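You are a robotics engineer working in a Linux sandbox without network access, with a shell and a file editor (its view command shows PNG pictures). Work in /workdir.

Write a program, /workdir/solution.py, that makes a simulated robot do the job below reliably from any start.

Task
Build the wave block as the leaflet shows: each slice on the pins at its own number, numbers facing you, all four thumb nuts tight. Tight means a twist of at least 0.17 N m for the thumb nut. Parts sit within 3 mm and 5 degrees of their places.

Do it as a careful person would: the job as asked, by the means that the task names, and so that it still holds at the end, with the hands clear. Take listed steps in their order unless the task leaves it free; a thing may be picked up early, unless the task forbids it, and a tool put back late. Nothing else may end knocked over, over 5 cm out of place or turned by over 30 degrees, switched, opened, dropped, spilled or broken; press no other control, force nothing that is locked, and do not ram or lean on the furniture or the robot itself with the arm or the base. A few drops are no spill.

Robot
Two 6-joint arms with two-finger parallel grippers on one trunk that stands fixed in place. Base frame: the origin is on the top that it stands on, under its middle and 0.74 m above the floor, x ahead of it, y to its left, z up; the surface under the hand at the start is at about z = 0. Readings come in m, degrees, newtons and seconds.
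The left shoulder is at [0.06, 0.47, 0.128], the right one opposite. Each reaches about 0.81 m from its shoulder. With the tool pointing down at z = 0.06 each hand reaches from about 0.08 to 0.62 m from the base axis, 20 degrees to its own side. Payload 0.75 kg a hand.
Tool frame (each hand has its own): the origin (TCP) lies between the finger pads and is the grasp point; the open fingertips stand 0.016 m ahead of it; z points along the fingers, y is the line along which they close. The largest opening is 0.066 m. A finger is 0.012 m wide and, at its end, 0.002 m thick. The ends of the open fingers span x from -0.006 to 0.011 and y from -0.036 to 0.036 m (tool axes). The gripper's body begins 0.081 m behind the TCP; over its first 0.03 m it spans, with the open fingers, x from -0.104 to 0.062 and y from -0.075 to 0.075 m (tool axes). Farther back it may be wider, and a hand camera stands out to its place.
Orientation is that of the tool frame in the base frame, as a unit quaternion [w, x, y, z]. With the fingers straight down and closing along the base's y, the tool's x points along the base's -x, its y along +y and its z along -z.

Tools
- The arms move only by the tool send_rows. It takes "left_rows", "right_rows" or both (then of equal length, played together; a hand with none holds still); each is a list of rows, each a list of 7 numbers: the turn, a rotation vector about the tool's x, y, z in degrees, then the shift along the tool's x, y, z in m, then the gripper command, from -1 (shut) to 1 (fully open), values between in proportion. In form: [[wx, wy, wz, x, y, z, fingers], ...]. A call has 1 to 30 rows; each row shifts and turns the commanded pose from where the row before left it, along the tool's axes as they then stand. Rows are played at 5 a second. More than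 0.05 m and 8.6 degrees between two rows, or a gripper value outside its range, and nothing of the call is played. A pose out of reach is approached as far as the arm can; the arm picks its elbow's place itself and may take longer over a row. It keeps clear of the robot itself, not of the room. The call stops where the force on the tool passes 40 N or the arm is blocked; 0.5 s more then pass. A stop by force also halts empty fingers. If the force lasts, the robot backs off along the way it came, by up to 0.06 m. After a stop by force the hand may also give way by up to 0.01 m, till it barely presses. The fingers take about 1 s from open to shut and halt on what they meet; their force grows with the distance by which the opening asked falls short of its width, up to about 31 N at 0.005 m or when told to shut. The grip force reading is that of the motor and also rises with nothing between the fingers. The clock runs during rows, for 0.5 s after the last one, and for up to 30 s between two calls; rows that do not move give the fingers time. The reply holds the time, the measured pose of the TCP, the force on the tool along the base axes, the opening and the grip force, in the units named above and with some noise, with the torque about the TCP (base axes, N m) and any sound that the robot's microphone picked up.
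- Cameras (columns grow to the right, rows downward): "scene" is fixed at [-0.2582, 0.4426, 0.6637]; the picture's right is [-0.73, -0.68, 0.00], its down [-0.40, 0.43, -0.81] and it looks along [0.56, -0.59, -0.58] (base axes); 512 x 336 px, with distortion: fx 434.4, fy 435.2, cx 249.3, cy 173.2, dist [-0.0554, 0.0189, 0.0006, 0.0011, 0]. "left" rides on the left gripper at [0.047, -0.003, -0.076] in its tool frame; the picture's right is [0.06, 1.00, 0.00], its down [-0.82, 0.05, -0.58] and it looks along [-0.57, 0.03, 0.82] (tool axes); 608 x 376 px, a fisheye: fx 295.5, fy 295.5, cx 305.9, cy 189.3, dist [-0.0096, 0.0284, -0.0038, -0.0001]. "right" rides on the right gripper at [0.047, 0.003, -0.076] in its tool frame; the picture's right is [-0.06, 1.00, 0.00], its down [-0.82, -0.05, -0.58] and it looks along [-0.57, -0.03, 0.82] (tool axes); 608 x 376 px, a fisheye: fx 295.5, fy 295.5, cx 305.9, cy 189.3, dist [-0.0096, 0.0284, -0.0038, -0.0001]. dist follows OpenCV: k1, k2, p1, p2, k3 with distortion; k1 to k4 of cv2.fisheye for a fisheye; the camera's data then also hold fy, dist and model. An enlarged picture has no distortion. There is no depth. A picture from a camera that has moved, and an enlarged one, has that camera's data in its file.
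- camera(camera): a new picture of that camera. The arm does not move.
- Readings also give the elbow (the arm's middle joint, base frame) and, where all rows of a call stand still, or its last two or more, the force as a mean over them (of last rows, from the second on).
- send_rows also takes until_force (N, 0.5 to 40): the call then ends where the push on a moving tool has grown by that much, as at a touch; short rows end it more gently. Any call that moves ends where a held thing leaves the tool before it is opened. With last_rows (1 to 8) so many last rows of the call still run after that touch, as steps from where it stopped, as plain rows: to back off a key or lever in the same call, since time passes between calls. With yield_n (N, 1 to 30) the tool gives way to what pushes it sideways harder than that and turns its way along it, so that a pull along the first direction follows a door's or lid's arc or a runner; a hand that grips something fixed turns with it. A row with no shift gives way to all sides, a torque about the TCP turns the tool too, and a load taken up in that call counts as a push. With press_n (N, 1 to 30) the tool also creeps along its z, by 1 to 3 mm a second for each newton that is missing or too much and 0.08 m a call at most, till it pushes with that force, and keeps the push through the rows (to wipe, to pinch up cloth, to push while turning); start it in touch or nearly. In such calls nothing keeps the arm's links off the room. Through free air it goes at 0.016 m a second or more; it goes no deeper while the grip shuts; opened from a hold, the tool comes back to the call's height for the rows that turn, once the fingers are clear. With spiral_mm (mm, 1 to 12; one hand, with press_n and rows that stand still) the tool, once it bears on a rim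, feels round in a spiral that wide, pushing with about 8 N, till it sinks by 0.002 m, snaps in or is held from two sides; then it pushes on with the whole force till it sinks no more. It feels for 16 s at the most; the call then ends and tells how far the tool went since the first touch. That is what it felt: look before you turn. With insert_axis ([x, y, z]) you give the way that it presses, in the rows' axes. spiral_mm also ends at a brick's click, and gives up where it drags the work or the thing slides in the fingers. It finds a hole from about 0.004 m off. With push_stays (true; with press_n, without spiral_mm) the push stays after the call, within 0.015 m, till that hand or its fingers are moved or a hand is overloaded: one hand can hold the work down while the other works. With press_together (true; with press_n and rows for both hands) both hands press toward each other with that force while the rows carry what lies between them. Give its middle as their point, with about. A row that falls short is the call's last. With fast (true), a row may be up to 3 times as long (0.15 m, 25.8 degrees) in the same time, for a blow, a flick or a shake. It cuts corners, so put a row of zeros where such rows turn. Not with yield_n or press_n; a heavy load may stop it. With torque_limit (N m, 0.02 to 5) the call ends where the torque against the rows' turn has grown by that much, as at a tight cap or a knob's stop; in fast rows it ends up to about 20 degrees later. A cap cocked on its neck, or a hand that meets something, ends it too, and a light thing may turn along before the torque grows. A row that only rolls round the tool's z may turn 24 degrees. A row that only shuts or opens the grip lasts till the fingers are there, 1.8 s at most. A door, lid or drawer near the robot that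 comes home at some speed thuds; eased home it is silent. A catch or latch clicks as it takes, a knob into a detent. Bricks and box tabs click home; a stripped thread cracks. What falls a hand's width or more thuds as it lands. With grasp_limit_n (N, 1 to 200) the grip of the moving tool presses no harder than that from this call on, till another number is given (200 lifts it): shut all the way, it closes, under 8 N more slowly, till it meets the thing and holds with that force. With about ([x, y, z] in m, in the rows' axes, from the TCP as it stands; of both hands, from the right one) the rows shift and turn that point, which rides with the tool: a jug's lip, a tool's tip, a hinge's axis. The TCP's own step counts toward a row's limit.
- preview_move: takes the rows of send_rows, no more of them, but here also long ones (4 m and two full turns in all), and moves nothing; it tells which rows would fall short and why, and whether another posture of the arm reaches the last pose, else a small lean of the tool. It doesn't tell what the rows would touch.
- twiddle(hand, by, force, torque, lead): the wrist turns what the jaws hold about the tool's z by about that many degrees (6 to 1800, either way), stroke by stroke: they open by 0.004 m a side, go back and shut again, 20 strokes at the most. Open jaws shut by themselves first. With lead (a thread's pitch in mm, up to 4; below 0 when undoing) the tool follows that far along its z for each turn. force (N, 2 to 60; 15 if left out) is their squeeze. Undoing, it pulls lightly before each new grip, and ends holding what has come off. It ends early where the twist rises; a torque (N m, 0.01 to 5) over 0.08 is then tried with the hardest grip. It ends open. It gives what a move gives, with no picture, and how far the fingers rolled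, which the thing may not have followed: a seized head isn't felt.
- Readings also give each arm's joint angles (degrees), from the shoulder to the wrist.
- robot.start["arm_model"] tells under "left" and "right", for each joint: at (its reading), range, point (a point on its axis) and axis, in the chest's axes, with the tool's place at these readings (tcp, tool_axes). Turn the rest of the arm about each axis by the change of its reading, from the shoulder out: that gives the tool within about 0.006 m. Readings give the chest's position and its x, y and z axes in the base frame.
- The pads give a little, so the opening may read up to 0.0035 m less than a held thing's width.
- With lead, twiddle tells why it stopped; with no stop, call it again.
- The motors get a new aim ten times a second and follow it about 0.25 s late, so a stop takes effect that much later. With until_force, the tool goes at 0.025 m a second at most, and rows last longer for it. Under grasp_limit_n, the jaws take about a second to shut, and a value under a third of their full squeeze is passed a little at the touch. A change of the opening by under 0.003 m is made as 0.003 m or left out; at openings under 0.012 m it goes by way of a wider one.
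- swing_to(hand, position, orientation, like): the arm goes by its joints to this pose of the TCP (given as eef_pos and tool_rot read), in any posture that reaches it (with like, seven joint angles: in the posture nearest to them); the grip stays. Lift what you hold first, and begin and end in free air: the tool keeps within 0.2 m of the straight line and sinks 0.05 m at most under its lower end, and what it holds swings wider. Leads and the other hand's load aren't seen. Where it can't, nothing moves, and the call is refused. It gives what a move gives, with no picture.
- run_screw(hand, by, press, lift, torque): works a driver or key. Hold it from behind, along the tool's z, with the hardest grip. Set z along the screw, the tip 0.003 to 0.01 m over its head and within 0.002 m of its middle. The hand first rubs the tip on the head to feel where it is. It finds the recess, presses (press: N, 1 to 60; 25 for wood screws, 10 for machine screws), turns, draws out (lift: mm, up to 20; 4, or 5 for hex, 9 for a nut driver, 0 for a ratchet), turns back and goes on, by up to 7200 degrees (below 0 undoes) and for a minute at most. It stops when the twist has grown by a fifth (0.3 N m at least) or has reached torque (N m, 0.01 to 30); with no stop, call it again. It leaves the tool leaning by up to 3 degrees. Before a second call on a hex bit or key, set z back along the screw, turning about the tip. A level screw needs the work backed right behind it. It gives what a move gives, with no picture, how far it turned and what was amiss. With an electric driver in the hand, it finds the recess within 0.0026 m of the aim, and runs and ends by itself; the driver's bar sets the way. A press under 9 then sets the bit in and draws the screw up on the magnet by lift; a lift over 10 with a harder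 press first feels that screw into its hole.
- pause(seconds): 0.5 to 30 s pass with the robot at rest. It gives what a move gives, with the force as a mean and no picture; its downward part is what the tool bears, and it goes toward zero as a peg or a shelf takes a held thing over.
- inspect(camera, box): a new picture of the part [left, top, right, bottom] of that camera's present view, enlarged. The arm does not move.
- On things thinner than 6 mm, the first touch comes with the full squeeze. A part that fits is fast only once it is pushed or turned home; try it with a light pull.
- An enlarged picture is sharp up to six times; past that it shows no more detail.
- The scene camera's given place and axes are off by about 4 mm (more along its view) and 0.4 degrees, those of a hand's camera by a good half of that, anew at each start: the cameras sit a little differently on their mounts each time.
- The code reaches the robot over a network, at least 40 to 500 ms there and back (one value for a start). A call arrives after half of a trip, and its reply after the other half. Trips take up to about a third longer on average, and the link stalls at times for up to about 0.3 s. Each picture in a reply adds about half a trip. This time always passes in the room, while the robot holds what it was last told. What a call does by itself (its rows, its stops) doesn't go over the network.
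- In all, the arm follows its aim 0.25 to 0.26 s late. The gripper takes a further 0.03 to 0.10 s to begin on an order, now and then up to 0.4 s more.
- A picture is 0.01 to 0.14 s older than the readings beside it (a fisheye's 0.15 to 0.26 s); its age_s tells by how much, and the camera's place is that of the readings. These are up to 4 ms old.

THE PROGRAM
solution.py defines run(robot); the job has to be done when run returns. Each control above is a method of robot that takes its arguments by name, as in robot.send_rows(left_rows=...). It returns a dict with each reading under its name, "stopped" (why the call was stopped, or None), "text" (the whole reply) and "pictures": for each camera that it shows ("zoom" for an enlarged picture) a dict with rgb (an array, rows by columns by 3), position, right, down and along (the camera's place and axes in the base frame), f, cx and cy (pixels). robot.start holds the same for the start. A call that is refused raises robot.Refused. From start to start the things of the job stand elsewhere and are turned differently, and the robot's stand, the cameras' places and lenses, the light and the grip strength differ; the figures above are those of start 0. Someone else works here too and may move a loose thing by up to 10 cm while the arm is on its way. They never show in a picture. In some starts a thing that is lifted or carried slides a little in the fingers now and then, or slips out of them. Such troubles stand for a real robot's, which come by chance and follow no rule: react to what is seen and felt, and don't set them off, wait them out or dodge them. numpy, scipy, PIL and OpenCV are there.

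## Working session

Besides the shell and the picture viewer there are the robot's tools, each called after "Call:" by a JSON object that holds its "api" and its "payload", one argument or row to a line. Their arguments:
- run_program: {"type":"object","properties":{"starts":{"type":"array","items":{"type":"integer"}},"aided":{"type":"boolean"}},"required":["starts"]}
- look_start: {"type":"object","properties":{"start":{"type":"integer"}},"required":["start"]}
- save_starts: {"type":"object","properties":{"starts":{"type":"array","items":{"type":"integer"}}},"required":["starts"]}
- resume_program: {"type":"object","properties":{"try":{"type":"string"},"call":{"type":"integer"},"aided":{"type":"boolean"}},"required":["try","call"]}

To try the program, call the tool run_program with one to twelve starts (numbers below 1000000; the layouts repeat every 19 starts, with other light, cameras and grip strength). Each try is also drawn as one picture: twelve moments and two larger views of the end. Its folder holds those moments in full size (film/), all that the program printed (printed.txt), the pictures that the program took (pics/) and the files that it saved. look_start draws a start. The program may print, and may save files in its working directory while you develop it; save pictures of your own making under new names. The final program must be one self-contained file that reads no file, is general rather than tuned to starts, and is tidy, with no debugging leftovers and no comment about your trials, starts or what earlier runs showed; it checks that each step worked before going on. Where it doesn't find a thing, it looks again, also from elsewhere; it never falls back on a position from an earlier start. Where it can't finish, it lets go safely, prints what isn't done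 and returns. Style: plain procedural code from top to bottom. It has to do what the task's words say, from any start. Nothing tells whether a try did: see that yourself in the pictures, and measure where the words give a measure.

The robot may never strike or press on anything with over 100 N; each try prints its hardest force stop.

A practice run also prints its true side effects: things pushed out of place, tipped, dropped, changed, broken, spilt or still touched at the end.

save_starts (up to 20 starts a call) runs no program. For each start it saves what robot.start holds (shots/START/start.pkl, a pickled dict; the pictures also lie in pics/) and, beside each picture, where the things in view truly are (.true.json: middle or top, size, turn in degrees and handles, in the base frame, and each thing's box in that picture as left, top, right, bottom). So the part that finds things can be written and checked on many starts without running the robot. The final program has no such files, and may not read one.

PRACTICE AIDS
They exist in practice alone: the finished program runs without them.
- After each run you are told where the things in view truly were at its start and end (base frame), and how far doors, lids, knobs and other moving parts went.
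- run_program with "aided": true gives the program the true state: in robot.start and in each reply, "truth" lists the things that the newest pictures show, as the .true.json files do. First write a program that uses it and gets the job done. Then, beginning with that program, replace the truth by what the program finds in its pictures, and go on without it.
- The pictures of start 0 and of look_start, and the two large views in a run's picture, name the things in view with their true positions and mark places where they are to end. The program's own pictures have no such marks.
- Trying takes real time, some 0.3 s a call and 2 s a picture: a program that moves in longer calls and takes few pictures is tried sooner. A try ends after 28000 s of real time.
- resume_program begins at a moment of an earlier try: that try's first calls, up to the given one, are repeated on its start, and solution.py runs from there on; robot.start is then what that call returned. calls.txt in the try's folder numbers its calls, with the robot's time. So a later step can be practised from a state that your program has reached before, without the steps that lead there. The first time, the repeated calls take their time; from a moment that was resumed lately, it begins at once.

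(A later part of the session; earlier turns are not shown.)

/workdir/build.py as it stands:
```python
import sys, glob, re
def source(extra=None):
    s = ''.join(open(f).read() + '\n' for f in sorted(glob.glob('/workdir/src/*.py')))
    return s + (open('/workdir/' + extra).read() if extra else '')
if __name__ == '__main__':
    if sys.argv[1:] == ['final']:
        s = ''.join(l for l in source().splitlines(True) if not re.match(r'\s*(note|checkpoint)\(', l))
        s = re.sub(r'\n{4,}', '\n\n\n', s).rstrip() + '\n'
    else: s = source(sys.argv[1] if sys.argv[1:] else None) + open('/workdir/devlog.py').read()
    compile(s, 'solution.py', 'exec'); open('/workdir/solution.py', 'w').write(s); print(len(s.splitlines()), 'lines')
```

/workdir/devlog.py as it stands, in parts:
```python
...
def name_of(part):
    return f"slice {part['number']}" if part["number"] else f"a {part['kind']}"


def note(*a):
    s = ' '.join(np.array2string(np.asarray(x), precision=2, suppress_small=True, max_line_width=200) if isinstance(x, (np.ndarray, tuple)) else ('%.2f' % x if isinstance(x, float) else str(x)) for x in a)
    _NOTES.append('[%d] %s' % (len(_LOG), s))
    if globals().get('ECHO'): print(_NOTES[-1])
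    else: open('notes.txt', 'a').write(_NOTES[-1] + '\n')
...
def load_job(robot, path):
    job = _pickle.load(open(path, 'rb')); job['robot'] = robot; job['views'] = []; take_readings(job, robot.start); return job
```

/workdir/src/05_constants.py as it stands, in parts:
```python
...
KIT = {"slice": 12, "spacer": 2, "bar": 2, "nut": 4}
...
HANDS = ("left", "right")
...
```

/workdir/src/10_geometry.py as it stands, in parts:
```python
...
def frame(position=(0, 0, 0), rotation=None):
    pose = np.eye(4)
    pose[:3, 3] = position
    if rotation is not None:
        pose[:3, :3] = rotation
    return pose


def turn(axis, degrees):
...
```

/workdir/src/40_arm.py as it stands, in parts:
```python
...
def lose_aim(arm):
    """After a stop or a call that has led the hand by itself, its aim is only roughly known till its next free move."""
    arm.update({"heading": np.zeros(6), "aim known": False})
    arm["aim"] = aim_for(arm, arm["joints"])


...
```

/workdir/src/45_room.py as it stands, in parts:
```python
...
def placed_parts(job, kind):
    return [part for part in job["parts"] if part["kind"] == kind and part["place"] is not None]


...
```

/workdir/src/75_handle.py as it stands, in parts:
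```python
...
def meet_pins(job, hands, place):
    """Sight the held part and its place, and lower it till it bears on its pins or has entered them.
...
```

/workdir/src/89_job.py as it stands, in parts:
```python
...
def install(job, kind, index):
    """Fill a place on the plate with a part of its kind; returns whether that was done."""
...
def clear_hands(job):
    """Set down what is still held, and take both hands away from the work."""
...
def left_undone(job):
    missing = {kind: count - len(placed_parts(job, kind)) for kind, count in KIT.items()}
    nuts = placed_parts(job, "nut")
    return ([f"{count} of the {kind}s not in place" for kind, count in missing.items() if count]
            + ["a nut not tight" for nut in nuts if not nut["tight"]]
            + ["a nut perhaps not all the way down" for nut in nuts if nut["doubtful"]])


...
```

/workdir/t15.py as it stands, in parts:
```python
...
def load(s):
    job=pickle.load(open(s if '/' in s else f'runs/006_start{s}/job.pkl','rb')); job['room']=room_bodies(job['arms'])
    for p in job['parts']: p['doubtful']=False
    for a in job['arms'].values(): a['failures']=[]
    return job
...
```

```bash
cd /workdir && cat src/89_job.py src/80_nuts.py; cat x12.py; cat x13.py
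```

```text
# ---------------------------------------------------------------- the job

def new_job(robot):
    arms = {hand: new_arm(robot.start, hand) for hand in HANDS}
    # The very tips may come nearer to what a part lies on than the rest of the hand may come to anything.
    fingers = np.minimum(skin_of(finger_solids(0.0)[2:], 0.007), [1, 1, FINGER_SECTIONS[0, 4] - 0.0025])
    job = {"robot": robot, "arms": arms, "shapes": kit_shapes(), "room": room_bodies(arms),
           "finger skin": fingers, "palm skin": skin_of([box(*limits) for limits in HAND_BOXES], 0.018),
           "plate": None, "parts": [], "fixtures": [], "views": [], "clutter": np.zeros((2, 2), np.float32)}
    take_readings(job, robot.start)
    for hand, arm in arms.items():
        picture = robot.start["pictures"][hand]
        arm["aim"], arm["camera"] = aim_for(arm, arm["joints"]), inverse(arm["read"]) @ picture_pose(picture)
        arm["lens"] = make_view(picture, arm["camera"])["lens"]
        mount_camera(arm, picture)
    return job


def look_over(job, hand, distance):
    """Take pictures of the table all round this hand, and sight the plate in each that shows it."""
    make_way_for(job, hand)
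    for x, y, yaw, lean in SURVEY[hand]:
        if not travel(job, hand, viewpoint((x, y, 0), yaw, lean, distance)):
            job["views"].append(look(job, hand))
            sight_plate(job, job["views"][-1])


def survey(job):
    """Look over the table with both hands, learn the arms' errors from the plate and find the parts.

    Returns whether both hands have seen the plate.
    """
    for distance in (0.31, 0.36):
        for hand in ("right", "left"):
            if len(job["arms"][hand]["sightings"]) < 3:
                look_over(job, hand, distance)
    if not all(arm["sightings"] for arm in job["arms"].values()):
        return False
    for view in job["views"]:
        place_view(job["arms"][view["hand"]], view)
    for hand in HANDS:
        learn_table_tone(job, hand)
    leaflet = find_leaflet(job, job["views"])
    job["fixtures"] = [new_part(job, "plate", job["plate"])] + ([leaflet] if leaflet else [])
    job["parts"] = search(job, job["views"], WORK_AREA, [], False)
    map_clutter(job, job["views"])
    note('found', {k: KIT[k]-lacking(job['parts'],k) for k in KIT}, [len(a['sightings']) for a in job['arms'].values()])
    checkpoint(job, 'survey')
    return True


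def lay_down_bar(job, keeper, other, origin):
    """A bar that the other hand has lost drags its loose end: draw it back to a free spot, and lower it there."""
    let_go(job, [other], PICK_SLACK)
    rise(job, other, 0.06)
    bar, bodies = job["arms"][keeper]["held"], bodies_of(resting(job))
    way = [levelled(bar["pose"])] + poses_between(levelled(bar["pose"]), levelled(origin), 0.005)
    room = np.array([clearances(job, [raised(spot, height) for spot in way], bar["shape"]["skin"], bodies)[0]
                     for height in (0.0, 0.02, 0.04)])
    free = room.min(0) * np.cumprod(np.all(room > np.minimum(room[:, :1], 0.004) - 0.001, axis=0))
    note('lay down', free * 1000)
    return free.max() > 0.003 and put_down(job, [keeper], way[free.argmax()])


def give_back(job, hands, origin):
    """After a move has failed, set the part back where it was taken; returns whether the hands could do that."""
    arms = [job["arms"][hand] for hand in hands]
    if not all(arm["held"] for arm in arms):
        return False
    note('FAILED', name_of(arms[0]['held']), [(arm['gap'], arm['pose'][:3,3].round(3).tolist()) for arm in arms])
    checkpoint(job, 'failed')
    for _ in range(3):
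        set_gap(job, hands, 0.0)
        if not all(is_holding(arm) for arm in arms):
            break
        if put_down(job, hands, origin):
            return True
    for keeper, other in zip(arms, arms[::-1]):
        if is_holding(keeper) and not is_holding(other) and lay_down_bar(job, keeper["hand"], other["hand"], origin):
            return True
    note('LOST', job['robot'].camera(camera='scene') and 0)
    let_go(job, hands, PICK_SLACK)
    return False


def carry_out(job, plan):
    """Make a planned move, and if it fails, find out where that has left the part."""
    part, hands, way = plan["part"], list(plan["grasps"]), plan["way"]
    if not pick(job, part, plan["grasps"], plan["slack"]):
        note('NOT PICKED', name_of(part), part['doubtful'])
        blame(job, {hand: part["pose"] @ approach_of(grasp)["pose"] for hand, grasp in plan["grasps"].items()})
        return
    origin, place, part["bound for"] = at_rest(part), inverse(job["plate"]) @ plan["goal"], None
    if way != "seat":
        done = (slide if way == "slide" else put_down)(job, hands, plan["goal"])
    elif part["kind"] == "nut":
        done = screw_on(job, hands[0], place)
    else:
        done, part["bound for"] = seat(job, hands, place), place
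    if done and way == "tip":
        part["lie"] = next_lie(part)
        part["doubtful"] = part["misread"] = part["kind"] == "slice"
    elif not done:
        blame(job, {hand: plan["goal"] @ grasp["pose"] for hand, grasp in plan["grasps"].items()})
        if not give_back(job, hands, origin):
            part["pose"] = raised(part["pose"], min(0.0, origin[2, 3] + 0.03 - part["pose"][2, 3]))
            part["doubtful"] = part["misread"] = True
            clear_doubts(job)
            find_missing(job, [part["kind"]], part["pose"][:2, 3])


def blame(job, tools):
    """Note that the hands have failed at these poses, so that others are preferred from now on."""
    for hand, tool in tools.items():
        job["arms"][hand]["failures"].append(solve_joints(job["arms"][hand], tool))


def install(job, kind, index):
    """Fill a place on the plate with a part of its kind; returns whether that was done."""
    looked_again = False
    for _ in range(16):
        clear_doubts(job)
        if len(placed_parts(job, kind)) > index:
            checkpoint(job, '%s%d' % (kind, index))
            break
        if not parts_for(job, kind, index):
            find_missing(job, [kind], job["plate"][:2, 3])
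        plan = plan_next(job, kind, index)
        if plan is not None:
            carry_out(job, plan)
        elif looked_again or not parts_for(job, kind, index):
            break
        else:
            looked_again = True
            for part in parts_for(job, kind, index):
                part["doubtful"] = part["misread"] = True
    return len(placed_parts(job, kind)) > index


def build(job):
    """Follow the leaflet as far as that goes: the slices by their numbers, the spacers, the bars and the nuts."""
    if not survey(job):
        print("The plate with the pins is not to be seen.")
        return
    find_missing(job, KIT, job["plate"][:2, 3])
    for kind, index in [(kind, index) for kind, count in KIT.items() for index in range(count)]:
        if not install(job, kind, index):
            break
    for again in (False, True, True):
        for nut in placed_parts(job, "nut"):
            if not (again and nut["tight"]):
                go_over(job, nut)


def clear_hands(job):
    """Set down what is still held, and take both hands away from the work."""
    holding = [hand for hand, arm in job["arms"].items() if arm["held"]]
    if holding:
        give_back(job, holding, job["arms"][holding[0]]["held"]["rest"])
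    for hand, arm in job["arms"].items():
        if travel(job, hand, home_of(arm)):
            rise(job, hand, 0.06)


def left_undone(job):
    missing = {kind: count - len(placed_parts(job, kind)) for kind, count in KIT.items()}
    nuts = placed_parts(job, "nut")
    return ([f"{count} of the {kind}s not in place" for kind, count in missing.items() if count]
            + ["a nut not tight" for nut in nuts if not nut["tight"]]
            + ["a nut perhaps not all the way down" for nut in nuts if nut["doubtful"]])


def run(robot):
    job = new_job(robot)
    try:
        build(job)
    except robot.Refused as refusal:
        print("The robot refused a call:", refusal)
    clear_hands(job)
    undone = left_undone(job)
    print("Not done: " + "; ".join(undone) + "." if undone else "The wave block is built and its four nuts are tight.")


# ---------------------------------------------------------------- the thumb nuts

def is_held_down(arm):
    """Whether the hand is pulling at something that is fast."""
    return is_holding(arm) and arm["force"][2] < -BEYOND_FRICTION


def is_askew(arm):
    """Whether the held nut has slid so far off the tool's axis that the wrist can't turn it on its stud."""
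    return np.linalg.norm(arm["hold"][:2, 3]) > 0.0045 or arm["hold"][2, 2] > -math.cos(math.radians(8))


def start_thread(job, hand, place, stroke, feel):
    """Set the held nut on its stud and give it a first turn; returns its seat's middle if it holds under a pull."""
    arm, goals = job["arms"][hand], meet_pins(job, [hand], place)
    if not goals or is_askew(arm):
        return None
    if feel or height_over(arm, goals[hand]) > ENTRY["nut"] + 0.0002:
        feel_down(job, hand, 6, 0.003)
        lead(job, {hand: held_pose(arm)}, -0.001, 0.003, free=False)
    before = held_pose(arm)
    if height_over(arm, goals[hand]) > ENTRY["nut"] + 0.003 or roll(job, hand, stroke, 0.0, 12) or not is_holding(arm):
        return None
    after = held_pose(arm)
    for height in (0.006, 0.011):
        lead(job, {hand: after}, height, 0.004, free=False)
        note('  pulled', float(held_pose(arm)[2, 3] - after[2, 3])*1000, (after[:3,3]-before[:3,3])*1000, (after[:3,3]-goals[hand][:3,3])*1000, arm['force'], arm['gap'])
        if is_held_down(arm):
            return np.append((before + after)[:2, 3] / 2, goals[hand][2, 3])
    return None


def find_on_stud(job, hand, nut, place):
    """Open the fingers and look whether the nut has stayed on its stud; returns its seat's middle if so."""
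    job["arms"][hand]["held"] = None
    set_gap(job, [hand], NUT_GAP)
    rise(job, hand, 0.03)
    view = look(job, hand)
    goal = local_plate(job, view) @ place
    fit = fit_pose([view], nut["shape"], raised(goal, 0.005), spread((1, 1, 3), 1), bodies_of(resting(job), nut))
    shift = fit["pose"][:3, 3] - goal[:3, 3]
    note('  on stud', shift*1000, fit['support'], fit['count'])
    return goal[:3, 3] if fit["support"] > 0.55 and np.linalg.norm(shift[:2]) < 0.002 else None


def wind_back(job, hand, tool):
    """Open the fingers and bring them back to the start of the stroke, centred on the nut; returns whether they are."""
    arm = job["arms"][hand]
    joints = joints_for(arm, tool, -5.0)
    roll(job, hand, joints[5] - arm["joints"][5], NUT_GAP, 24)
    if apart(arm["pose"], tool)[0] > 0.003 or not arm["aim known"]:
        settle(job, {hand: tool}, 0.0015, 1.0, 3)
        play(job, {hand: [joints, joints]})
    elif apart(arm["pose"], tool)[0] > 0.0016:
        play(job, {hand: [joints, joints]})
    note('  back', (arm['pose'][:3,3]-tool[:3,3])*1000, arm['joints'][5]-joints[5])
    return apart(arm["pose"], tool)[0] < 0.005


def try_twist(job, hand):
    """Grip the nut and turn it on in small steps till it is firm or the pads slip; returns the twist that it bore."""
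    arm, twists, borne = job["arms"][hand], [0.0, 0.0], 0.0
    for _ in range(13):
        if roll(job, hand, 4, 0.0, 4, NUT_ON_PADS) or not is_holding(arm):
            break
        twists.append(arm["torque"][2])
        borne = max(borne, min(twists[-3:]), FIRM * (min(twists[-2:]) > FIRM))
        note('   twist', arm['joints'][5], arm['torque'], arm['force'], arm['gap']*1000, arm['pose'][:3,3]*1000)
        if borne >= FIRM or borne > TIGHT and twists[-1] < borne - 0.08:
            break
    return borne


def tighten(job, nut, snug):
    """Turn a nut on its thread, stroke by stroke, till it is tight, and take the hand off it."""
    hand, tool, stroke = nut["turning"]
    arm, misses, proofs = job["arms"][hand], 0, 0
    for _ in range(3600 // stroke):
        if not wind_back(job, hand, tool @ frame((-NUT_ON_PADS * snug, 0, 0))):
            misses += 1
        elif snug:
            twist = try_twist(job, hand)
            snug, proofs = twist > SNUG, proofs + int(twist > TIGHT) + int(twist >= FIRM)
        else:
            snug = bool(roll(job, hand, stroke, 0.0, 12, torque_limit=SNUG))
            nut["turned"] += stroke
            note('  stroke', arm['joints'][5], arm['gap']*1000, (arm['pose'][:3,3]-tool[:3,3])*1000, arm['torque'][2])
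        misses += arm["gap"] < 2 * NUT_RADIUS - 0.006
        if proofs >= 2 or misses >= 3:
            break
    nut["tight"] = proofs > 0
    roll(job, hand, -2, NUT_GAP, 24)
    rise(job, hand, 0.06)
    nut["doubtful"] = nut["turned"] < LEAST_TURN or not is_seated(job, look(job, hand), nut, nut["place"], 0.007)
    checkpoint(job, 'tightened')


def screw_on(job, hand, place):
    """Put the held nut on its stud and tighten it; returns whether it has taken its thread."""
    arm = job["arms"][hand]
    nut, middle = arm["held"], None
    _, tool, stroke = plan_strokes(job, arm, job["plate"] @ place, bodies_of(resting(job)))
    if not stroke:
        return False
    place = frame(place[:3, 3], turn("z", yaw_of(inverse(job["plate"]) @ tool @ arm["hold"])))
    note('nut', hand, 'stroke', stroke, joints_for(arm, tool))
    for attempt in range(3):
        if carry_to(job, [hand], over_seat(job, nut, job["plate"] @ place), True):
            break
        middle = start_thread(job, hand, place, stroke, attempt > 0)
        if middle is not None or not lift_off(job, [hand], place) or is_askew(arm):
            break
    near = apart(held_pose(arm), job["plate"] @ place)[0] < 0.06
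    if middle is None and near and (is_held_down(arm) or not is_holding(arm)):
        middle = find_on_stud(job, hand, nut, place)
    if middle is None:
        return False
    arm["held"] = None
    tool = frame(middle + [0, 0, NUT_TOOL_HEIGHT], tool[:3, :3])
    nut.update(pose=job["plate"] @ place, place=place, turning=(hand, tool, stroke), turned=stroke)
    checkpoint(job, 'threaded')
    tighten(job, nut, False)
    return True


def go_over(job, nut):
    """Come back to a nut that is on its stud and try it once more, as its neighbours may have eased it."""
    hand, tool, stroke = nut["turning"]
    arm, middle = job["arms"][hand], tool @ frame(rotation=turn("z", stroke / 2))
    make_way_for(job, hand)
    arm["grip"] = grip_for(NUT_GAP + 0.004)
    if travel(job, hand, raised(middle, NUT_HEIGHT + 0.004), careful=True):
        return
    settle(job, {hand: raised(middle, NUT_HEIGHT + 0.004)}, 0.0015, 1.0, 3)
    if not glide(job, {hand: middle}, 0.006, still=1):
        tighten(job, nut, True)
def resume_job(robot):
    import glob, pickle
    best=None
    for f in open('/workdir/resume_from.txt').read().split():
        j=pickle.load(open('/workdir/'+f,'rb'))
        e=sum(np.abs(j['arms'][h]['read'][:3,3]-robot.start[h+'_eef_pos']).sum() for h in HANDS)
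        if best is None or e<best[0]: best=e,f
    print(best)
    job=load_job(robot,'/workdir/'+best[1])
    for a in job['arms'].values(): lose_aim(a)
    return job
def run(robot):
    job=resume_job(robot)
    for kind, index in [(kind, index) for kind, count in KIT.items() for index in range(count)]:
        if len(placed_parts(job, kind)) > index: continue
        if not install(job, kind, index): note('GAVE UP'); break
    for again in (False, True, True):
        for nut in placed_parts(job, "nut"):
            if not (again and nut["tight"]):
                go_over(job, nut)
    clear_hands(job); print(left_undone(job))
def resume_job(robot):
    import glob, pickle
    best=None
    for f in open('/workdir/resume_from.txt').read().split():
        j=pickle.load(open('/workdir/'+f,'rb'))
        e=sum(np.abs(j['arms'][h]['read'][:3,3]-robot.start[h+'_eef_pos']).sum() for h in HANDS)
        if best is None or e<best[0]: best=e,f
    print(best)
    job=load_job(robot,'/workdir/'+best[1])
    for a in job['arms'].values(): lose_aim(a)
    return job
def run(robot):
    job=resume_job(robot)
    for kind, index in [(kind, index) for kind, count in KIT.items() for index in range(count)]:
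        if len(placed_parts(job, kind)) > index: continue
        if not install(job, kind, index): note('GAVE UP'); break
    for again in (False, True, True):
        for nut in placed_parts(job, "nut"):
            if not (again and nut["tight"]):
                go_over(job, nut)
    clear_hands(job); print(left_undone(job))
_start_thread=start_thread; _N=[0]
def start_thread(job, hand, place, stroke, feel):
    _N[0]+=1; arm=job['arms'][hand]
    if _N[0]==1:   # let it go once it bears on the stud
        meet_pins(job,[hand],place); set_gap(job,[hand],0.03); note('INJECT released on stud'); return None
    if _N[0]==2:   # threaded, but reported as loose
        r=_start_thread(job, hand, place, stroke, feel); note('INJECT denied', r is not None); return None
    if _N[0]==3:   # let it go from above the stud
        set_gap(job,[hand],0.03); note('INJECT dropped from above'); return None
    return _start_thread(job, hand, place, stroke, feel)
```

```bash
cd /workdir && grep -n "bound for" src/*.py; ls runs/033_start207/*.pkl runs/033_start215/*.pkl runs/033_start213/*.pkl; cat devlog.py; cat src/60_find.py | sed -n 1,60p
```

```text
src/60_find.py:156:            "rest": pose, "place": None, "bound for": None, "doubtful": False, "misread": False}
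src/85_recover.py:37:    """Seek a part at the place that it was bound for, seated or aslant on pins or studs; returns whether it is there."""
src/85_recover.py:38:    goal = None if part["bound for"] is None else job["plate"] @ part["bound for"]
src/85_recover.py:52:        part.update(pose=goal, place=part["bound for"])
src/89_job.py:95:    origin, place, part["bound for"] = at_rest(part), inverse(job["plate"]) @ plan["goal"], None
src/89_job.py:101:        done, part["bound for"] = seat(job, hands, place), place
runs/033_start207/job_again_120.pkl
runs/033_start207/job_again_129.pkl
runs/033_start207/job_again_137.pkl
runs/033_start207/job_again_147.pkl
runs/033_start207/job_again_157.pkl
runs/033_start207/job_again_166.pkl
runs/033_start207/job_again_174.pkl
runs/033_start207/job_again_182.pkl
runs/033_start207/job_again_190.pkl
runs/033_start207/job_again_198.pkl
runs/033_start207/job_again_207.pkl
runs/033_start207/job_again_216.pkl
runs/033_start207/job_again_226.pkl
runs/033_start207/job_again_235.pkl
runs/033_start207/job_again_244.pkl
runs/033_start207/job_again_252.pkl
runs/033_start207/job_again_261.pkl
runs/033_start207/job_again_269.pkl
runs/033_start207/job_again_277.pkl
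runs/033_start207/job_slice0_75.pkl
runs/033_start207/job_survey_56.pkl
runs/033_start207/log.pkl
runs/033_start213/job_bar0_429.pkl
runs/033_start213/job_bar1_456.pkl
runs/033_start213/job_nut0_536.pkl
runs/033_start213/job_nut1_665.pkl
runs/033_start213/job_nut2_737.pkl
runs/033_start213/job_nut3_865.pkl
runs/033_start213/job_slice0_77.pkl
runs/033_start213/job_slice10_340.pkl
runs/033_start213/job_slice11_361.pkl
runs/033_start213/job_slice1_110.pkl
runs/033_start213/job_slice2_127.pkl
runs/033_start213/job_slice3_160.pkl
runs/033_start213/job_slice4_178.pkl
runs/033_start213/job_slice5_211.pkl
runs/033_start213/job_slice6_249.pkl
runs/033_start213/job_slice7_267.pkl
runs/033_start213/job_slice8_286.pkl
runs/033_start213/job_slice9_305.pkl
runs/033_start213/job_spacer0_380.pkl
runs/033_start213/job_spacer1_399.pkl
runs/033_start213/job_survey_56.pkl
runs/033_start213/job_threaded_485.pkl
runs/033_start213/job_threaded_554.pkl
runs/033_start213/job_threaded_684.pkl
runs/033_start213/job_threaded_754.pkl
runs/033_start213/job_tightened_536.pkl
runs/033_start213/job_tightened_665.pkl
runs/033_start213/job_tightened_737.pkl
runs/033_start213/job_tightened_865.pkl
runs/033_start213/job_tightened_886.pkl
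runs/033_start213/job_tightened_902.pkl
runs/033_start213/job_tightened_921.pkl
runs/033_start213/job_tightened_937.pkl
runs/033_start213/log.pkl
runs/033_start215/job_bar0_415.pkl
runs/033_start215/job_bar1_442.pkl
runs/033_start215/job_nut0_512.pkl
runs/033_start215/job_nut1_642.pkl
runs/033_start215/job_nut2_714.pkl
runs/033_start215/job_nut3_838.pkl
runs/033_start215/job_slice0_74.pkl
runs/033_start215/job_slice10_327.pkl
runs/033_start215/job_slice11_344.pkl
runs/033_start215/job_slice1_108.pkl
runs/033_start215/job_slice2_126.pkl
runs/033_start215/job_slice3_160.pkl
runs/033_start215/job_slice4_179.pkl
runs/033_start215/job_slice5_198.pkl
runs/033_start215/job_slice6_235.pkl
runs/033_start215/job_slice7_257.pkl
runs/033_start215/job_slice8_276.pkl
runs/033_start215/job_slice9_294.pkl
runs/033_start215/job_spacer0_365.pkl
runs/033_start215/job_spacer1_385.pkl
runs/033_start215/job_survey_56.pkl
runs/033_start215/job_threaded_458.pkl
runs/033_start215/job_threaded_529.pkl
runs/033_start215/job_threaded_660.pkl
runs/033_start215/job_threaded_730.pkl
runs/033_start215/job_tightened_512.pkl
runs/033_start215/job_tightened_642.pkl
runs/033_start215/job_tightened_714.pkl
runs/033_start215/job_tightened_838.pkl
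runs/033_start215/job_tightened_850.pkl
runs/033_start215/job_tightened_865.pkl
runs/033_start215/job_tightened_875.pkl
runs/033_start215/job_tightened_889.pkl
runs/033_start215/log.pkl

# ======== development wrapper (not part of the final program)
import pickle as _pickle, time as _time, traceback as _tb
_LOG = []; _NOTES = []
def lens_rays(lens, pixels):
    a = (pixels[..., 0] - lens["cx"]) / lens["f"]
    b = (pixels[..., 1] - lens["cy"]) / lens.get("fy", lens["f"])
    if lens.get("model") != "fisheye":
        return unit(np.stack([a, b, np.ones_like(a)], -1))
    bent = np.hypot(a, b) + 1e-12
    angle, k = bent, lens["dist"]
    for _ in range(6):
        square = angle * angle
        angle = bent / (1 + square * (k[0] + square * (k[1] + square * (k[2] + square * k[3]))))
    return np.stack([a * np.sin(angle) / bent, b * np.sin(angle) / bent, np.cos(angle)], -1)


def ground_points(view, pixels, height):
    """Where the rays through these pixels meet a level plane."""
    rays = lens_rays(view["lens"], np.asarray(pixels, float)) @ view["pose"][:3, :3].T
    eye = view["pose"][:3, 3]
    return eye + rays * ((height - eye[2]) / np.minimum(rays[..., 2], -1e-3))[..., None]


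def name_of(part):
    return f"slice {part['number']}" if part["number"] else f"a {part['kind']}"


def note(*a):
    s = ' '.join(np.array2string(np.asarray(x), precision=2, suppress_small=True, max_line_width=200) if isinstance(x, (np.ndarray, tuple)) else ('%.2f' % x if isinstance(x, float) else str(x)) for x in a)
    _NOTES.append('[%d] %s' % (len(_LOG), s))
    if globals().get('ECHO'): print(_NOTES[-1])
    else: open('notes.txt', 'a').write(_NOTES[-1] + '\n')
def _strip(r):
    e = dict(r); e['pictures'] = {c: {a: b for a, b in p.items() if a != 'rgb'} for c, p in r['pictures'].items()}; e['text'] = r.get('text', '')[-600:]
    return e
class _Spy:
    def __init__(s, robot): s._r = robot; s.start = robot.start; s.Refused = robot.Refused
    def __getattr__(s, name):
        def f(**k):
            try: r = getattr(s._r, name)(**k)
            except s.Refused as e:
                _LOG.append({'call': name, 'args': k, 'refused': str(e)}); note('REFUSED', name, str(e)[:200]); raise
            _LOG.append({'call': name, 'args': k, 'reply': _strip(r), 'real': _time.time(), 'cpu': _time.process_time()})
            if r.get('stopped'): note('stopped:', str(r['stopped'])[:150])
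            return r
        return f
def checkpoint(job, name):
    note('checkpoint', name)
    if not globals().get('ECHO'): _pickle.dump({k: v for k, v in job.items() if k not in ('robot', 'views')}, open('job_%s_%d.pkl' % (name, len(_LOG)), 'wb'))
_run = run
def run(robot):
    t0 = _time.time()
    try: _run(_Spy(robot))
    except Exception: print(_tb.format_exc()[-900:]); note(_tb.format_exc())
    finally:
        _pickle.dump({'log': _LOG, 'start': _strip(robot.start)}, open('log.pkl', 'wb'))
        print('calls', len(_LOG), 'real', int(_time.time() - t0), 'cpu', int(_time.process_time()))
def load_job(robot, path):
    job = _pickle.load(open(path, 'rb')); job['robot'] = robot; job['views'] = []; take_readings(job, robot.start); return job

# ---------------------------------------------------------------- finding the parts

def tones_of(colours):
    """Red against blue, green against both, and brightness, all as logarithms."""
    red, green, blue = np.moveaxis(np.log(colours + 4), -1, 0)
    return np.stack([red - blue, green - (red + blue) / 2, green], -1)


def learn_table_tone(job, hand):
    """The commonest colour that this hand's camera has seen around the plate is the table's."""
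    grid = level_grid(0.08, 0.5, -0.5, 0.3, 0, 0.004)
    grid = grid[~np.all(np.abs(carry(inverse(job["plate"]), grid)[..., :2]) < (0.2, 0.08), axis=-1)]
    tones = []
    for view in job["views"]:
        if view["hand"] == hand:
            pixels = pixels_of(view, grid)
            tones.append(tones_of(sample(view["image"], pixels)[sample(view["clear"], pixels, True) > 0]))
    tones = np.vstack(tones)
    tone = np.median(tones, axis=0)
    for width in (0.15, 0.08, 0.05):
        tone = np.median(tones[np.abs(tones[:, 0] - tone[0]) < width], axis=0)
    job["arms"][hand]["table tone"] = tone.astype(np.float32)


def colour_maps(job, view):
    """For each pixel, how surely it shows the bare table, something red and something of brass."""
    if "colours" not in view:
        warmth, green, light = np.moveaxis(tones_of(view["image"]) - job["arms"][view["hand"]]["table tone"], -1, 0)
        smooth = cv2.GaussianBlur(warmth, (0, 0), 1.0)
        table = np.clip(np.minimum((0.06 - smooth) / 0.03, (smooth + 0.12) / 0.05), 0, 1)
        table *= np.clip((light + 0.65) / 0.2, 0, 1) * (np.abs(green) < 0.1)
        table = cv2.morphologyEx(table, cv2.MORPH_OPEN, np.ones((3, 3), np.uint8))
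        warm = np.clip((warmth - 0.6) / 0.3, 0, 1)
        maps = np.dstack([table, warm * (green < -0.1), warm * (green > 0.05), np.ones_like(table)])
        view["colours"] = np.round(maps * view["clear"][..., None] * 255).astype(np.uint8)
    return view["colours"]


def gather(job, views, grid):
    """For each point: how surely it is free, how red and how brassy it looks, and how often it was seen."""
    free, sums = np.zeros(grid.shape[:-1], np.float32), np.zeros(grid.shape[:-1] + (4,), np.float32)
    for view in views:
        seen = sample(colour_maps(job, view), pixels_of(view, grid)) / np.float32(255)
        free = np.maximum(free, seen[..., 0])
        sums += seen
    shares = sums[..., :3] / np.maximum(sums[..., 3:], 1)
    return 0.7 * free + 0.3 * np.minimum(2 * shares[..., 0], 1), shares[..., 1], shares[..., 2], sums[..., 3]


def block_pattern(half_x, half_y, yaw, rim_weight=0.8):
    """Weights that average a block's footprint and take off the average of a rim around it."""
    reach = int((math.hypot(half_x, half_y) + 0.012) / MAP_CELL)
    cells = (np.indices((2 * reach + 1,) * 2).transpose(1, 2, 0) - reach) * MAP_CELL
    local = np.abs(cells @ turn("z", yaw)[:2, :2])
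    beyond = np.maximum(local[..., 0] - half_x, local[..., 1] - half_y)
    inside, rim = np.clip(0.3 - beyond / MAP_CELL, 0, 1), (beyond > 0.002) & (beyond < 0.009)
    return (inside / inside.sum() - rim_weight * rim / rim.sum()).astype(np.float32)
```

```bash
cd /workdir && cat > x17.py <<'EOF'
def resume_job(robot):
    import glob, pickle
    best=None
    for f in open('/workdir/resume_from.txt').read().split():
        j=pickle.load(open('/workdir/'+f,'rb'))
        e=sum(np.abs(j['arms'][h]['read'][:3,3]-robot.start[h+'_eef_pos']).sum() for h in HANDS)
        if best is None or e<best[0]: best=e,f
    print(best)
    job=load_job(robot,'/workdir/'+best[1])
    for a in job['arms'].values(): lose_aim(a)
    for p in job['parts']: p.setdefault('bound for', None)
    return job
def run(robot):
    job=resume_job(robot)
    for kind, index in [(kind, index) for kind, count in KIT.items() for index in range(count)]:
        if kind == 'nut': break
        if len(placed_parts(job, kind)) > index: continue
        if not install(job, kind, index): note('GAVE UP'); break
    clear_hands(job); print(left_undone(job))
_is_seated=is_seated; _lower_onto=lower_onto; _DONE=set()
def is_seated(job, view, part, place, slack=0.0035):
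    r=_is_seated(job, view, part, place, slack)
    key=name_of(part)
    if key in ('slice 10','a spacer','a bar') and key not in _DONE:
        _DONE.add(key); note('INJECT denied', key, r); return False
    return r
def lower_onto(job, hands, place):
    part=job['arms'][hands[0]]['held']; key=name_of(part)
    if key in ('slice 11','slice 12') and key not in _DONE:
        _DONE.add(key); note('INJECT aslant', key)
        # turn the goal so that one hole meets its pin and the other does not
        bad = place @ frame((0,0.0305,0)) @ frame(rotation=turn('z', 4 if key=='slice 11' else -4)) @ frame((0,-0.0305,0))
        meet_pins(job, hands, bad); return True
    return _lower_onto(job, hands, place)
EOF
echo runs/033_start213/job_slice8_286.pkl > resume_from.txt; python3 build.py x17.py
```

```text
2617 lines
```

Call:
{"api": "resume_program", "payload": {
  "try": "033_start213",
  "call": 286
}}

```text
start 213: the program ran to its end; ended at 2115 s after 343 calls; force stops 0; side effects: none; picture: runs/037_start213/film.png
truly, at the start (base frame, m): contour slice middle [0.293, -0.4, 0.036], turned -74.0 degrees; contour slice middle [0.349, 0.225, 0.039], turned -106.0 degrees; contour slice middle [0.507, -0.481, 0.039], turned -96.0 degrees; contour slice middle [0.445, 0.139, 0.038], turned -109.0 degrees; contour slice middle [0.49, -0.362, 0.035], turned -2.0 degrees; contour slice middle [0.323, 0.135, 0.031], turned -67.0 degrees; contour slice middle [0.54, 0.177, 0.028], turned -154.0 degrees; contour slice middle [0.382, -0.495, 0.029], turned -98.0 degrees; contour slice middle [0.22, 0.066, 0.033], turned -59.0 degrees; contour slice middle [0.248, -0.506, 0.038], turned -75.0 degrees; contour slice middle [0.448, 0.047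, 0.043], turned -87.0 degrees; contour slice middle [0.4, -0.378, 0.046], turned -114.0 degrees; spacer block middle [0.472, -0.137, 0.008], turned -10.0 degrees; clamp bar middle [0.374, -0.169, 0.008], turned -87.0 degrees; spacer block middle [0.477, -0.253, 0.008], turned 0.0 degrees; clamp bar middle [0.427, -0.156, 0.008], turned -91.0 degrees
truly, at the end (base frame, m): contour slice middle [0.275, -0.04, 0.05], turned -90.0 degrees; contour slice middle [0.275, -0.059, 0.053], turned -90.0 degrees; contour slice middle [0.275, -0.078, 0.053], turned -90.0 degrees; contour slice middle [0.275, -0.097, 0.052], turned -90.0 degrees; contour slice middle [0.275, -0.116, 0.049], turned -90.0 degrees; contour slice middle [0.275, -0.135, 0.045], turned -90.0 degrees; contour slice middle [0.275, -0.154, 0.042], turned -90.0 degrees; contour slice middle [0.275, -0.173, 0.043], turned -90.0 degrees; contour slice middle [0.275, -0.192, 0.047], turned -90.0 degrees; contour slice middle [0.275, -0.211, 0.052], turned -90.0 degrees; contour slice middle [0.278, -0.241, 0.065], turned -87.0 degrees; contour slice middle [0.4, -0.378, 0.046], turned -114.0 degrees; spacer block middle [0.472, -0.137, 0.008], turned -10.0 degrees; clamp bar middle [0.374, -0.169, 0.008], turned -87.0 degrees; spacer block middle [0.477, -0.253, 0.008], turned 0.0 degrees; clamp bar middle [0.427, -0.156, 0.008], turned -91.0 degrees
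(np.float64(0.0005000000000000143), 'runs/033_start213/job_slice8_286.pkl')
['2 of the slices not in place', '2 of the spacers not in place', '2 of the bars not in place', '4 of the nuts not in place']
calls 343 real 1987 cpu 1252
```

```bash
cd /workdir; grep -v "settle\|  off\|  plate" runs/037_start213/notes.txt | cut -c1-220 | head -120; ls runs/037_start213/pics | tail -100 | tr '\n' ' '
```

```text
[0] plan slice 10 [ 0.25 -0.51] cost 3.46 seat [ 0.28 -0.21] [('right', -12, 0, 44)]
[2]   refit a nut [ 0.32 -1.08 -0.56] 0.03 0.79 78 83
[2]   refit slice 10 [-0.52  0.06 -1.8 ] -0.57 0.76 180 180
[2]   number 10 0.86 best 10 0 [0.3  0.86]
[5]   refit slice 10 [-0.52  0.11 -1.12] -0.00 0.73 151 179
[7] gripped slice 10 right 42.90 44.00 [-1.27 -0.75 -0.98  0.29  0.   -0.11]
[11]   hold [-0.77  0.38 -0.84 -0.   -1.33 -0.07] 0.75 110 [0 0 0]
[14]   enter [-5.05  1.    1.9   3.5 ]
[15]   down [-0.63 -0.9  -1.6  12.8 ]
[16]   hold [ 0.58 -0.3  -0.08  0.23 -0.34  0.1 ] 0.76 86 [0 0 0]
[19]   seated slice 10 [-0.28  0.2  -0.32  0.21  0.04 -0.09] 0.76 154
[19] INJECT denied slice 10 True
[27]   again a bar 0.95 4 [-0.55 -0.11  0.23]
[27]   below slice 10 0.84 [66.16 -0.24 13.33 -0.    0.29 -0.39]
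[27] checkpoint again
[27] missing {'slice': 0} [[ 0.67 -0.58]
 [ 0.67  0.43]]
[27] checkpoint slice9
[27] plan slice 11 [0.45 0.05] cost 8.93 table [ 0.16 -0.02] [('left', -12, 0, 44)]
[30]   refit slice 11 [ 0.11  0.45 -0.98] 0.03 0.84 180 180
[30]   number 11 0.83 best 11 0 [0.49 0.83]
[33]   refit slice 11 [-0.21 -0.38 -0.48] -0.01 0.72 156 179
[35] gripped slice 11 left 42.90 44.00 [-1.3  -1.15 -1.71  0.19 -0.22  0.29]
[38]   hold [ 0.61 -0.16 -0.05 -0.31  0.11 -0.18] 0.67 107 [0 0 0]
[40] put slice 11 [0.54 0.51 1.4 ] [ 1.6 -2.4 10.3]
[41] plan slice 11 [ 0.16 -0.02] cost 4.14 seat [ 0.28 -0.23] [('right', 0, 0, 44)]
[45]   refit a nut [0. 0. 0.] -0.00 0.00 0 0
[45]   refit slice 11 [0.55 0.32 0.89] -0.02 0.67 182 179
[45]   number 11 0.86 best 11 0 [0.35 0.86]
[48]   refit slice 11 [ 0.29 -0.01  1.36] 0.15 0.62 122 177
[49] gripped slice 11 right 42.90 44.00 [-0.04  0.67  0.3  -0.5   0.14 -0.15]
[51] INJECT aslant slice 11
[52]   hold [-0.44  0.53 -0.08 -0.04 -0.05  0.03] 0.66 97 [0 0 0]
[55]   enter [-0.97 -1.8  -2.1  16.  ]
[56]   eased [2.2 3.8 2. ]
[59]   seated slice 11 [ 2.   -1.24  1.53  0.06 -1.56  0.92] 0.30 183
[67]   again a bar 0.93 4 [ 0.65  0.23 -0.91]
[67]   below slice 11 0.44 [84.23 -1.35 13.77 -8.41  0.16  0.48]
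[67]   again slice 11 0.40 4 [ -0.26   1.44 -14.33]
[67] search_again [ 0.28 -0.23] False 4 []
[67] search_again [ 0.28 -0.23] True 4 []
[67] checkpoint again
[67] missing {'slice': 1} [[ 0.67 -0.58]
 [ 0.67  0.43]]
[75] search_again [ 0.67 -0.58] False 4 []
[75] search_again [ 0.67 -0.58] True 4 []
[75] checkpoint again
[85] search_again [0.67 0.43] False 4 []
[85] search_again [0.67 0.43] True 4 []
[85] checkpoint again
[94]   again a bar 0.96 4 [-0.1   0.29  0.11]
[94]   again a nut 0.83 4 [-0.13  0.92 -1.2 ]
[94] search_again [ 0.28 -0.28] False 4 []
[94] search_again [ 0.28 -0.28] True 4 []
[94] checkpoint again
[102]   again a bar 0.94 4 [-0.43 -0.32  0.13]
[102] search_again [ 0.28 -0.1 ] False 4 []
[102] search_again [ 0.28 -0.1 ] True 4 []
[102] checkpoint again
[110] search_again [ 0.1  -0.28] False 4 []
[110] search_again [ 0.1  -0.28] True 4 []
[110] checkpoint again
[118]   again a spacer 0.90 4 [ 0.05  1.16 -0.93]
[118]   again a spacer 0.82 2 [ 0.46  0.86 -1.46]
[118]   again a bar 0.95 4 [0.42 0.73 0.29]
[118]   again a bar 0.94 4 [ 0.42  0.82 -1.11]
[118]   again slice 12 0.76 4 [ 0.36 -0.6   0.11]
[118] search_again [ 0.46 -0.28] False 4 []
[118] search_again [ 0.46 -0.28] True 4 []
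[118] checkpoint again
[126]   again a nut 0.81 4 [ 2.58 -0.57  0.53]
[126] search_again [ 0.1 -0.1] False 4 []
[126] search_again [ 0.1 -0.1] True 4 []
[126] checkpoint again
[134]   again a spacer 0.93 4 [-0.38 -0.17  0.95]
[134]   again a bar 0.95 4 [-0.47 -0.1   0.63]
[134]   again a bar 0.95 4 [-0.67 -0.28  0.8 ]
[134] search_again [ 0.46 -0.1 ] False 4 []
[134] search_again [ 0.46 -0.1 ] True 4 []
[134] checkpoint again
[142]   again a nut 0.78 2 [ 0.52 -0.54 -0.05]
[142]   again a nut 0.76 4 [ 0.59  1.21 -1.26]
[142]   again slice 12 0.77 2 [-0.03 -0.74  0.13]
[142] search_again [ 0.28 -0.46] False 4 []
[142] search_again [ 0.28 -0.46] True 4 []
[142] checkpoint again
[142]   again a nut 0.00 0 [0.   0.   1.17]
[142]   again a nut 0.00 0 [0.   0.   1.82]
[142] search_again [ 0.1  -0.46] False 0 []
[142] search_again [ 0.1  -0.46] True 0 []
[142] checkpoint again
[150]   again slice 12 0.81 3 [0.41 0.83 0.01]
[150] search_again [ 0.46 -0.46] False 4 []
[150] search_again [ 0.46 -0.46] True 4 []
[150] checkpoint again
[159]   again a nut 0.84 3 [-0.2  -0.1  -0.61]
[159] search_again [0.28 0.08] False 4 []
[159] search_again [0.28 0.08] True 4 []
[159] checkpoint again
[168]   again a nut 0.84 4 [ 0.45 -0.46 -0.95]
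[168] search_again [0.1  0.08] False 4 []
[168] search_again [0.1  0.08] True 4 []
[168] checkpoint again
[176] search_again [0.46 0.08] False 4 []
[176] search_again [0.46 0.08] True 4 []
[176] checkpoint again
[184]   again a nut 0.84 4 [ 0.56 -0.62 -0.45]
[184] search_again [0.28 0.26] False 4 []
[184] search_again [0.28 0.26] True 4 []
[184] checkpoint again
[193] search_again [0.1  0.26] False 4 []
[193] search_again [0.1  0.26] True 4 []
[193] checkpoint again
[201] search_again [0.46 0.26] False 4 []
[201] search_again [0.46 0.26] True 4 []
[201] checkpoint again
[201] missing {'slice': 1} [[ 0.67 -0.59]
 [ 0.67  0.43]]
[211] search_again [ 0.67 -0.59] False 4 []
[211] search_again [ 0.67 -0.59] True 4 []
582_right.json 582_right.png 584_right.json 584_right.png 586_right.json 586_right.png 588_right.json 588_right.png 590_right.json 590_right.png 592_right.json 592_right.png 595_right.json 595_right.png 597_right.json 597_right.png 599_right.json 599_right.png 601_right.json 601_right.png 603_right.json 603_right.png 605_right.json 605_right.png 607_right.json 607_right.png 609_right.json 609_right.png 612_left.json 612_left.png 614_left.json 614_left.png 616_left.json 616_left.png 619_left.json 619_left.png 622_right.json 622_right.png 624_right.json 624_right.png 626_right.json 626_right.png 628_right.json 628_right.png 631_left.json 631_left.png 633_left.json 633_left.png 636_left.json 636_left.png 639_left.json 639_left.png 641_left.json 641_left.png 643_left.json 643_left.png 645_left.json 645_left.png 647_left.json 647_left.png 650_right.json 650_right.png 652_right.json 652_right.png 654_right.json 654_right.png 656_right.json 656_right.png 659_right.json 659_right.png 661_right.json 661_right.png 663_right.json 663_right.png 665_right.json 665_right.png 668_left.json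 668_left.png 670_left.json 670_left.png 672_left.json 672_left.png 674_left.json 674_left.png 678_left.json 678_left.png 680_left.json 680_left.png 682_left.json 682_left.png 684_left.json 684_left.png 686_left.json 686_left.png 688_left.json 688_left.png 690_left.json 690_left.png 692_left.json 692_left.png 
```

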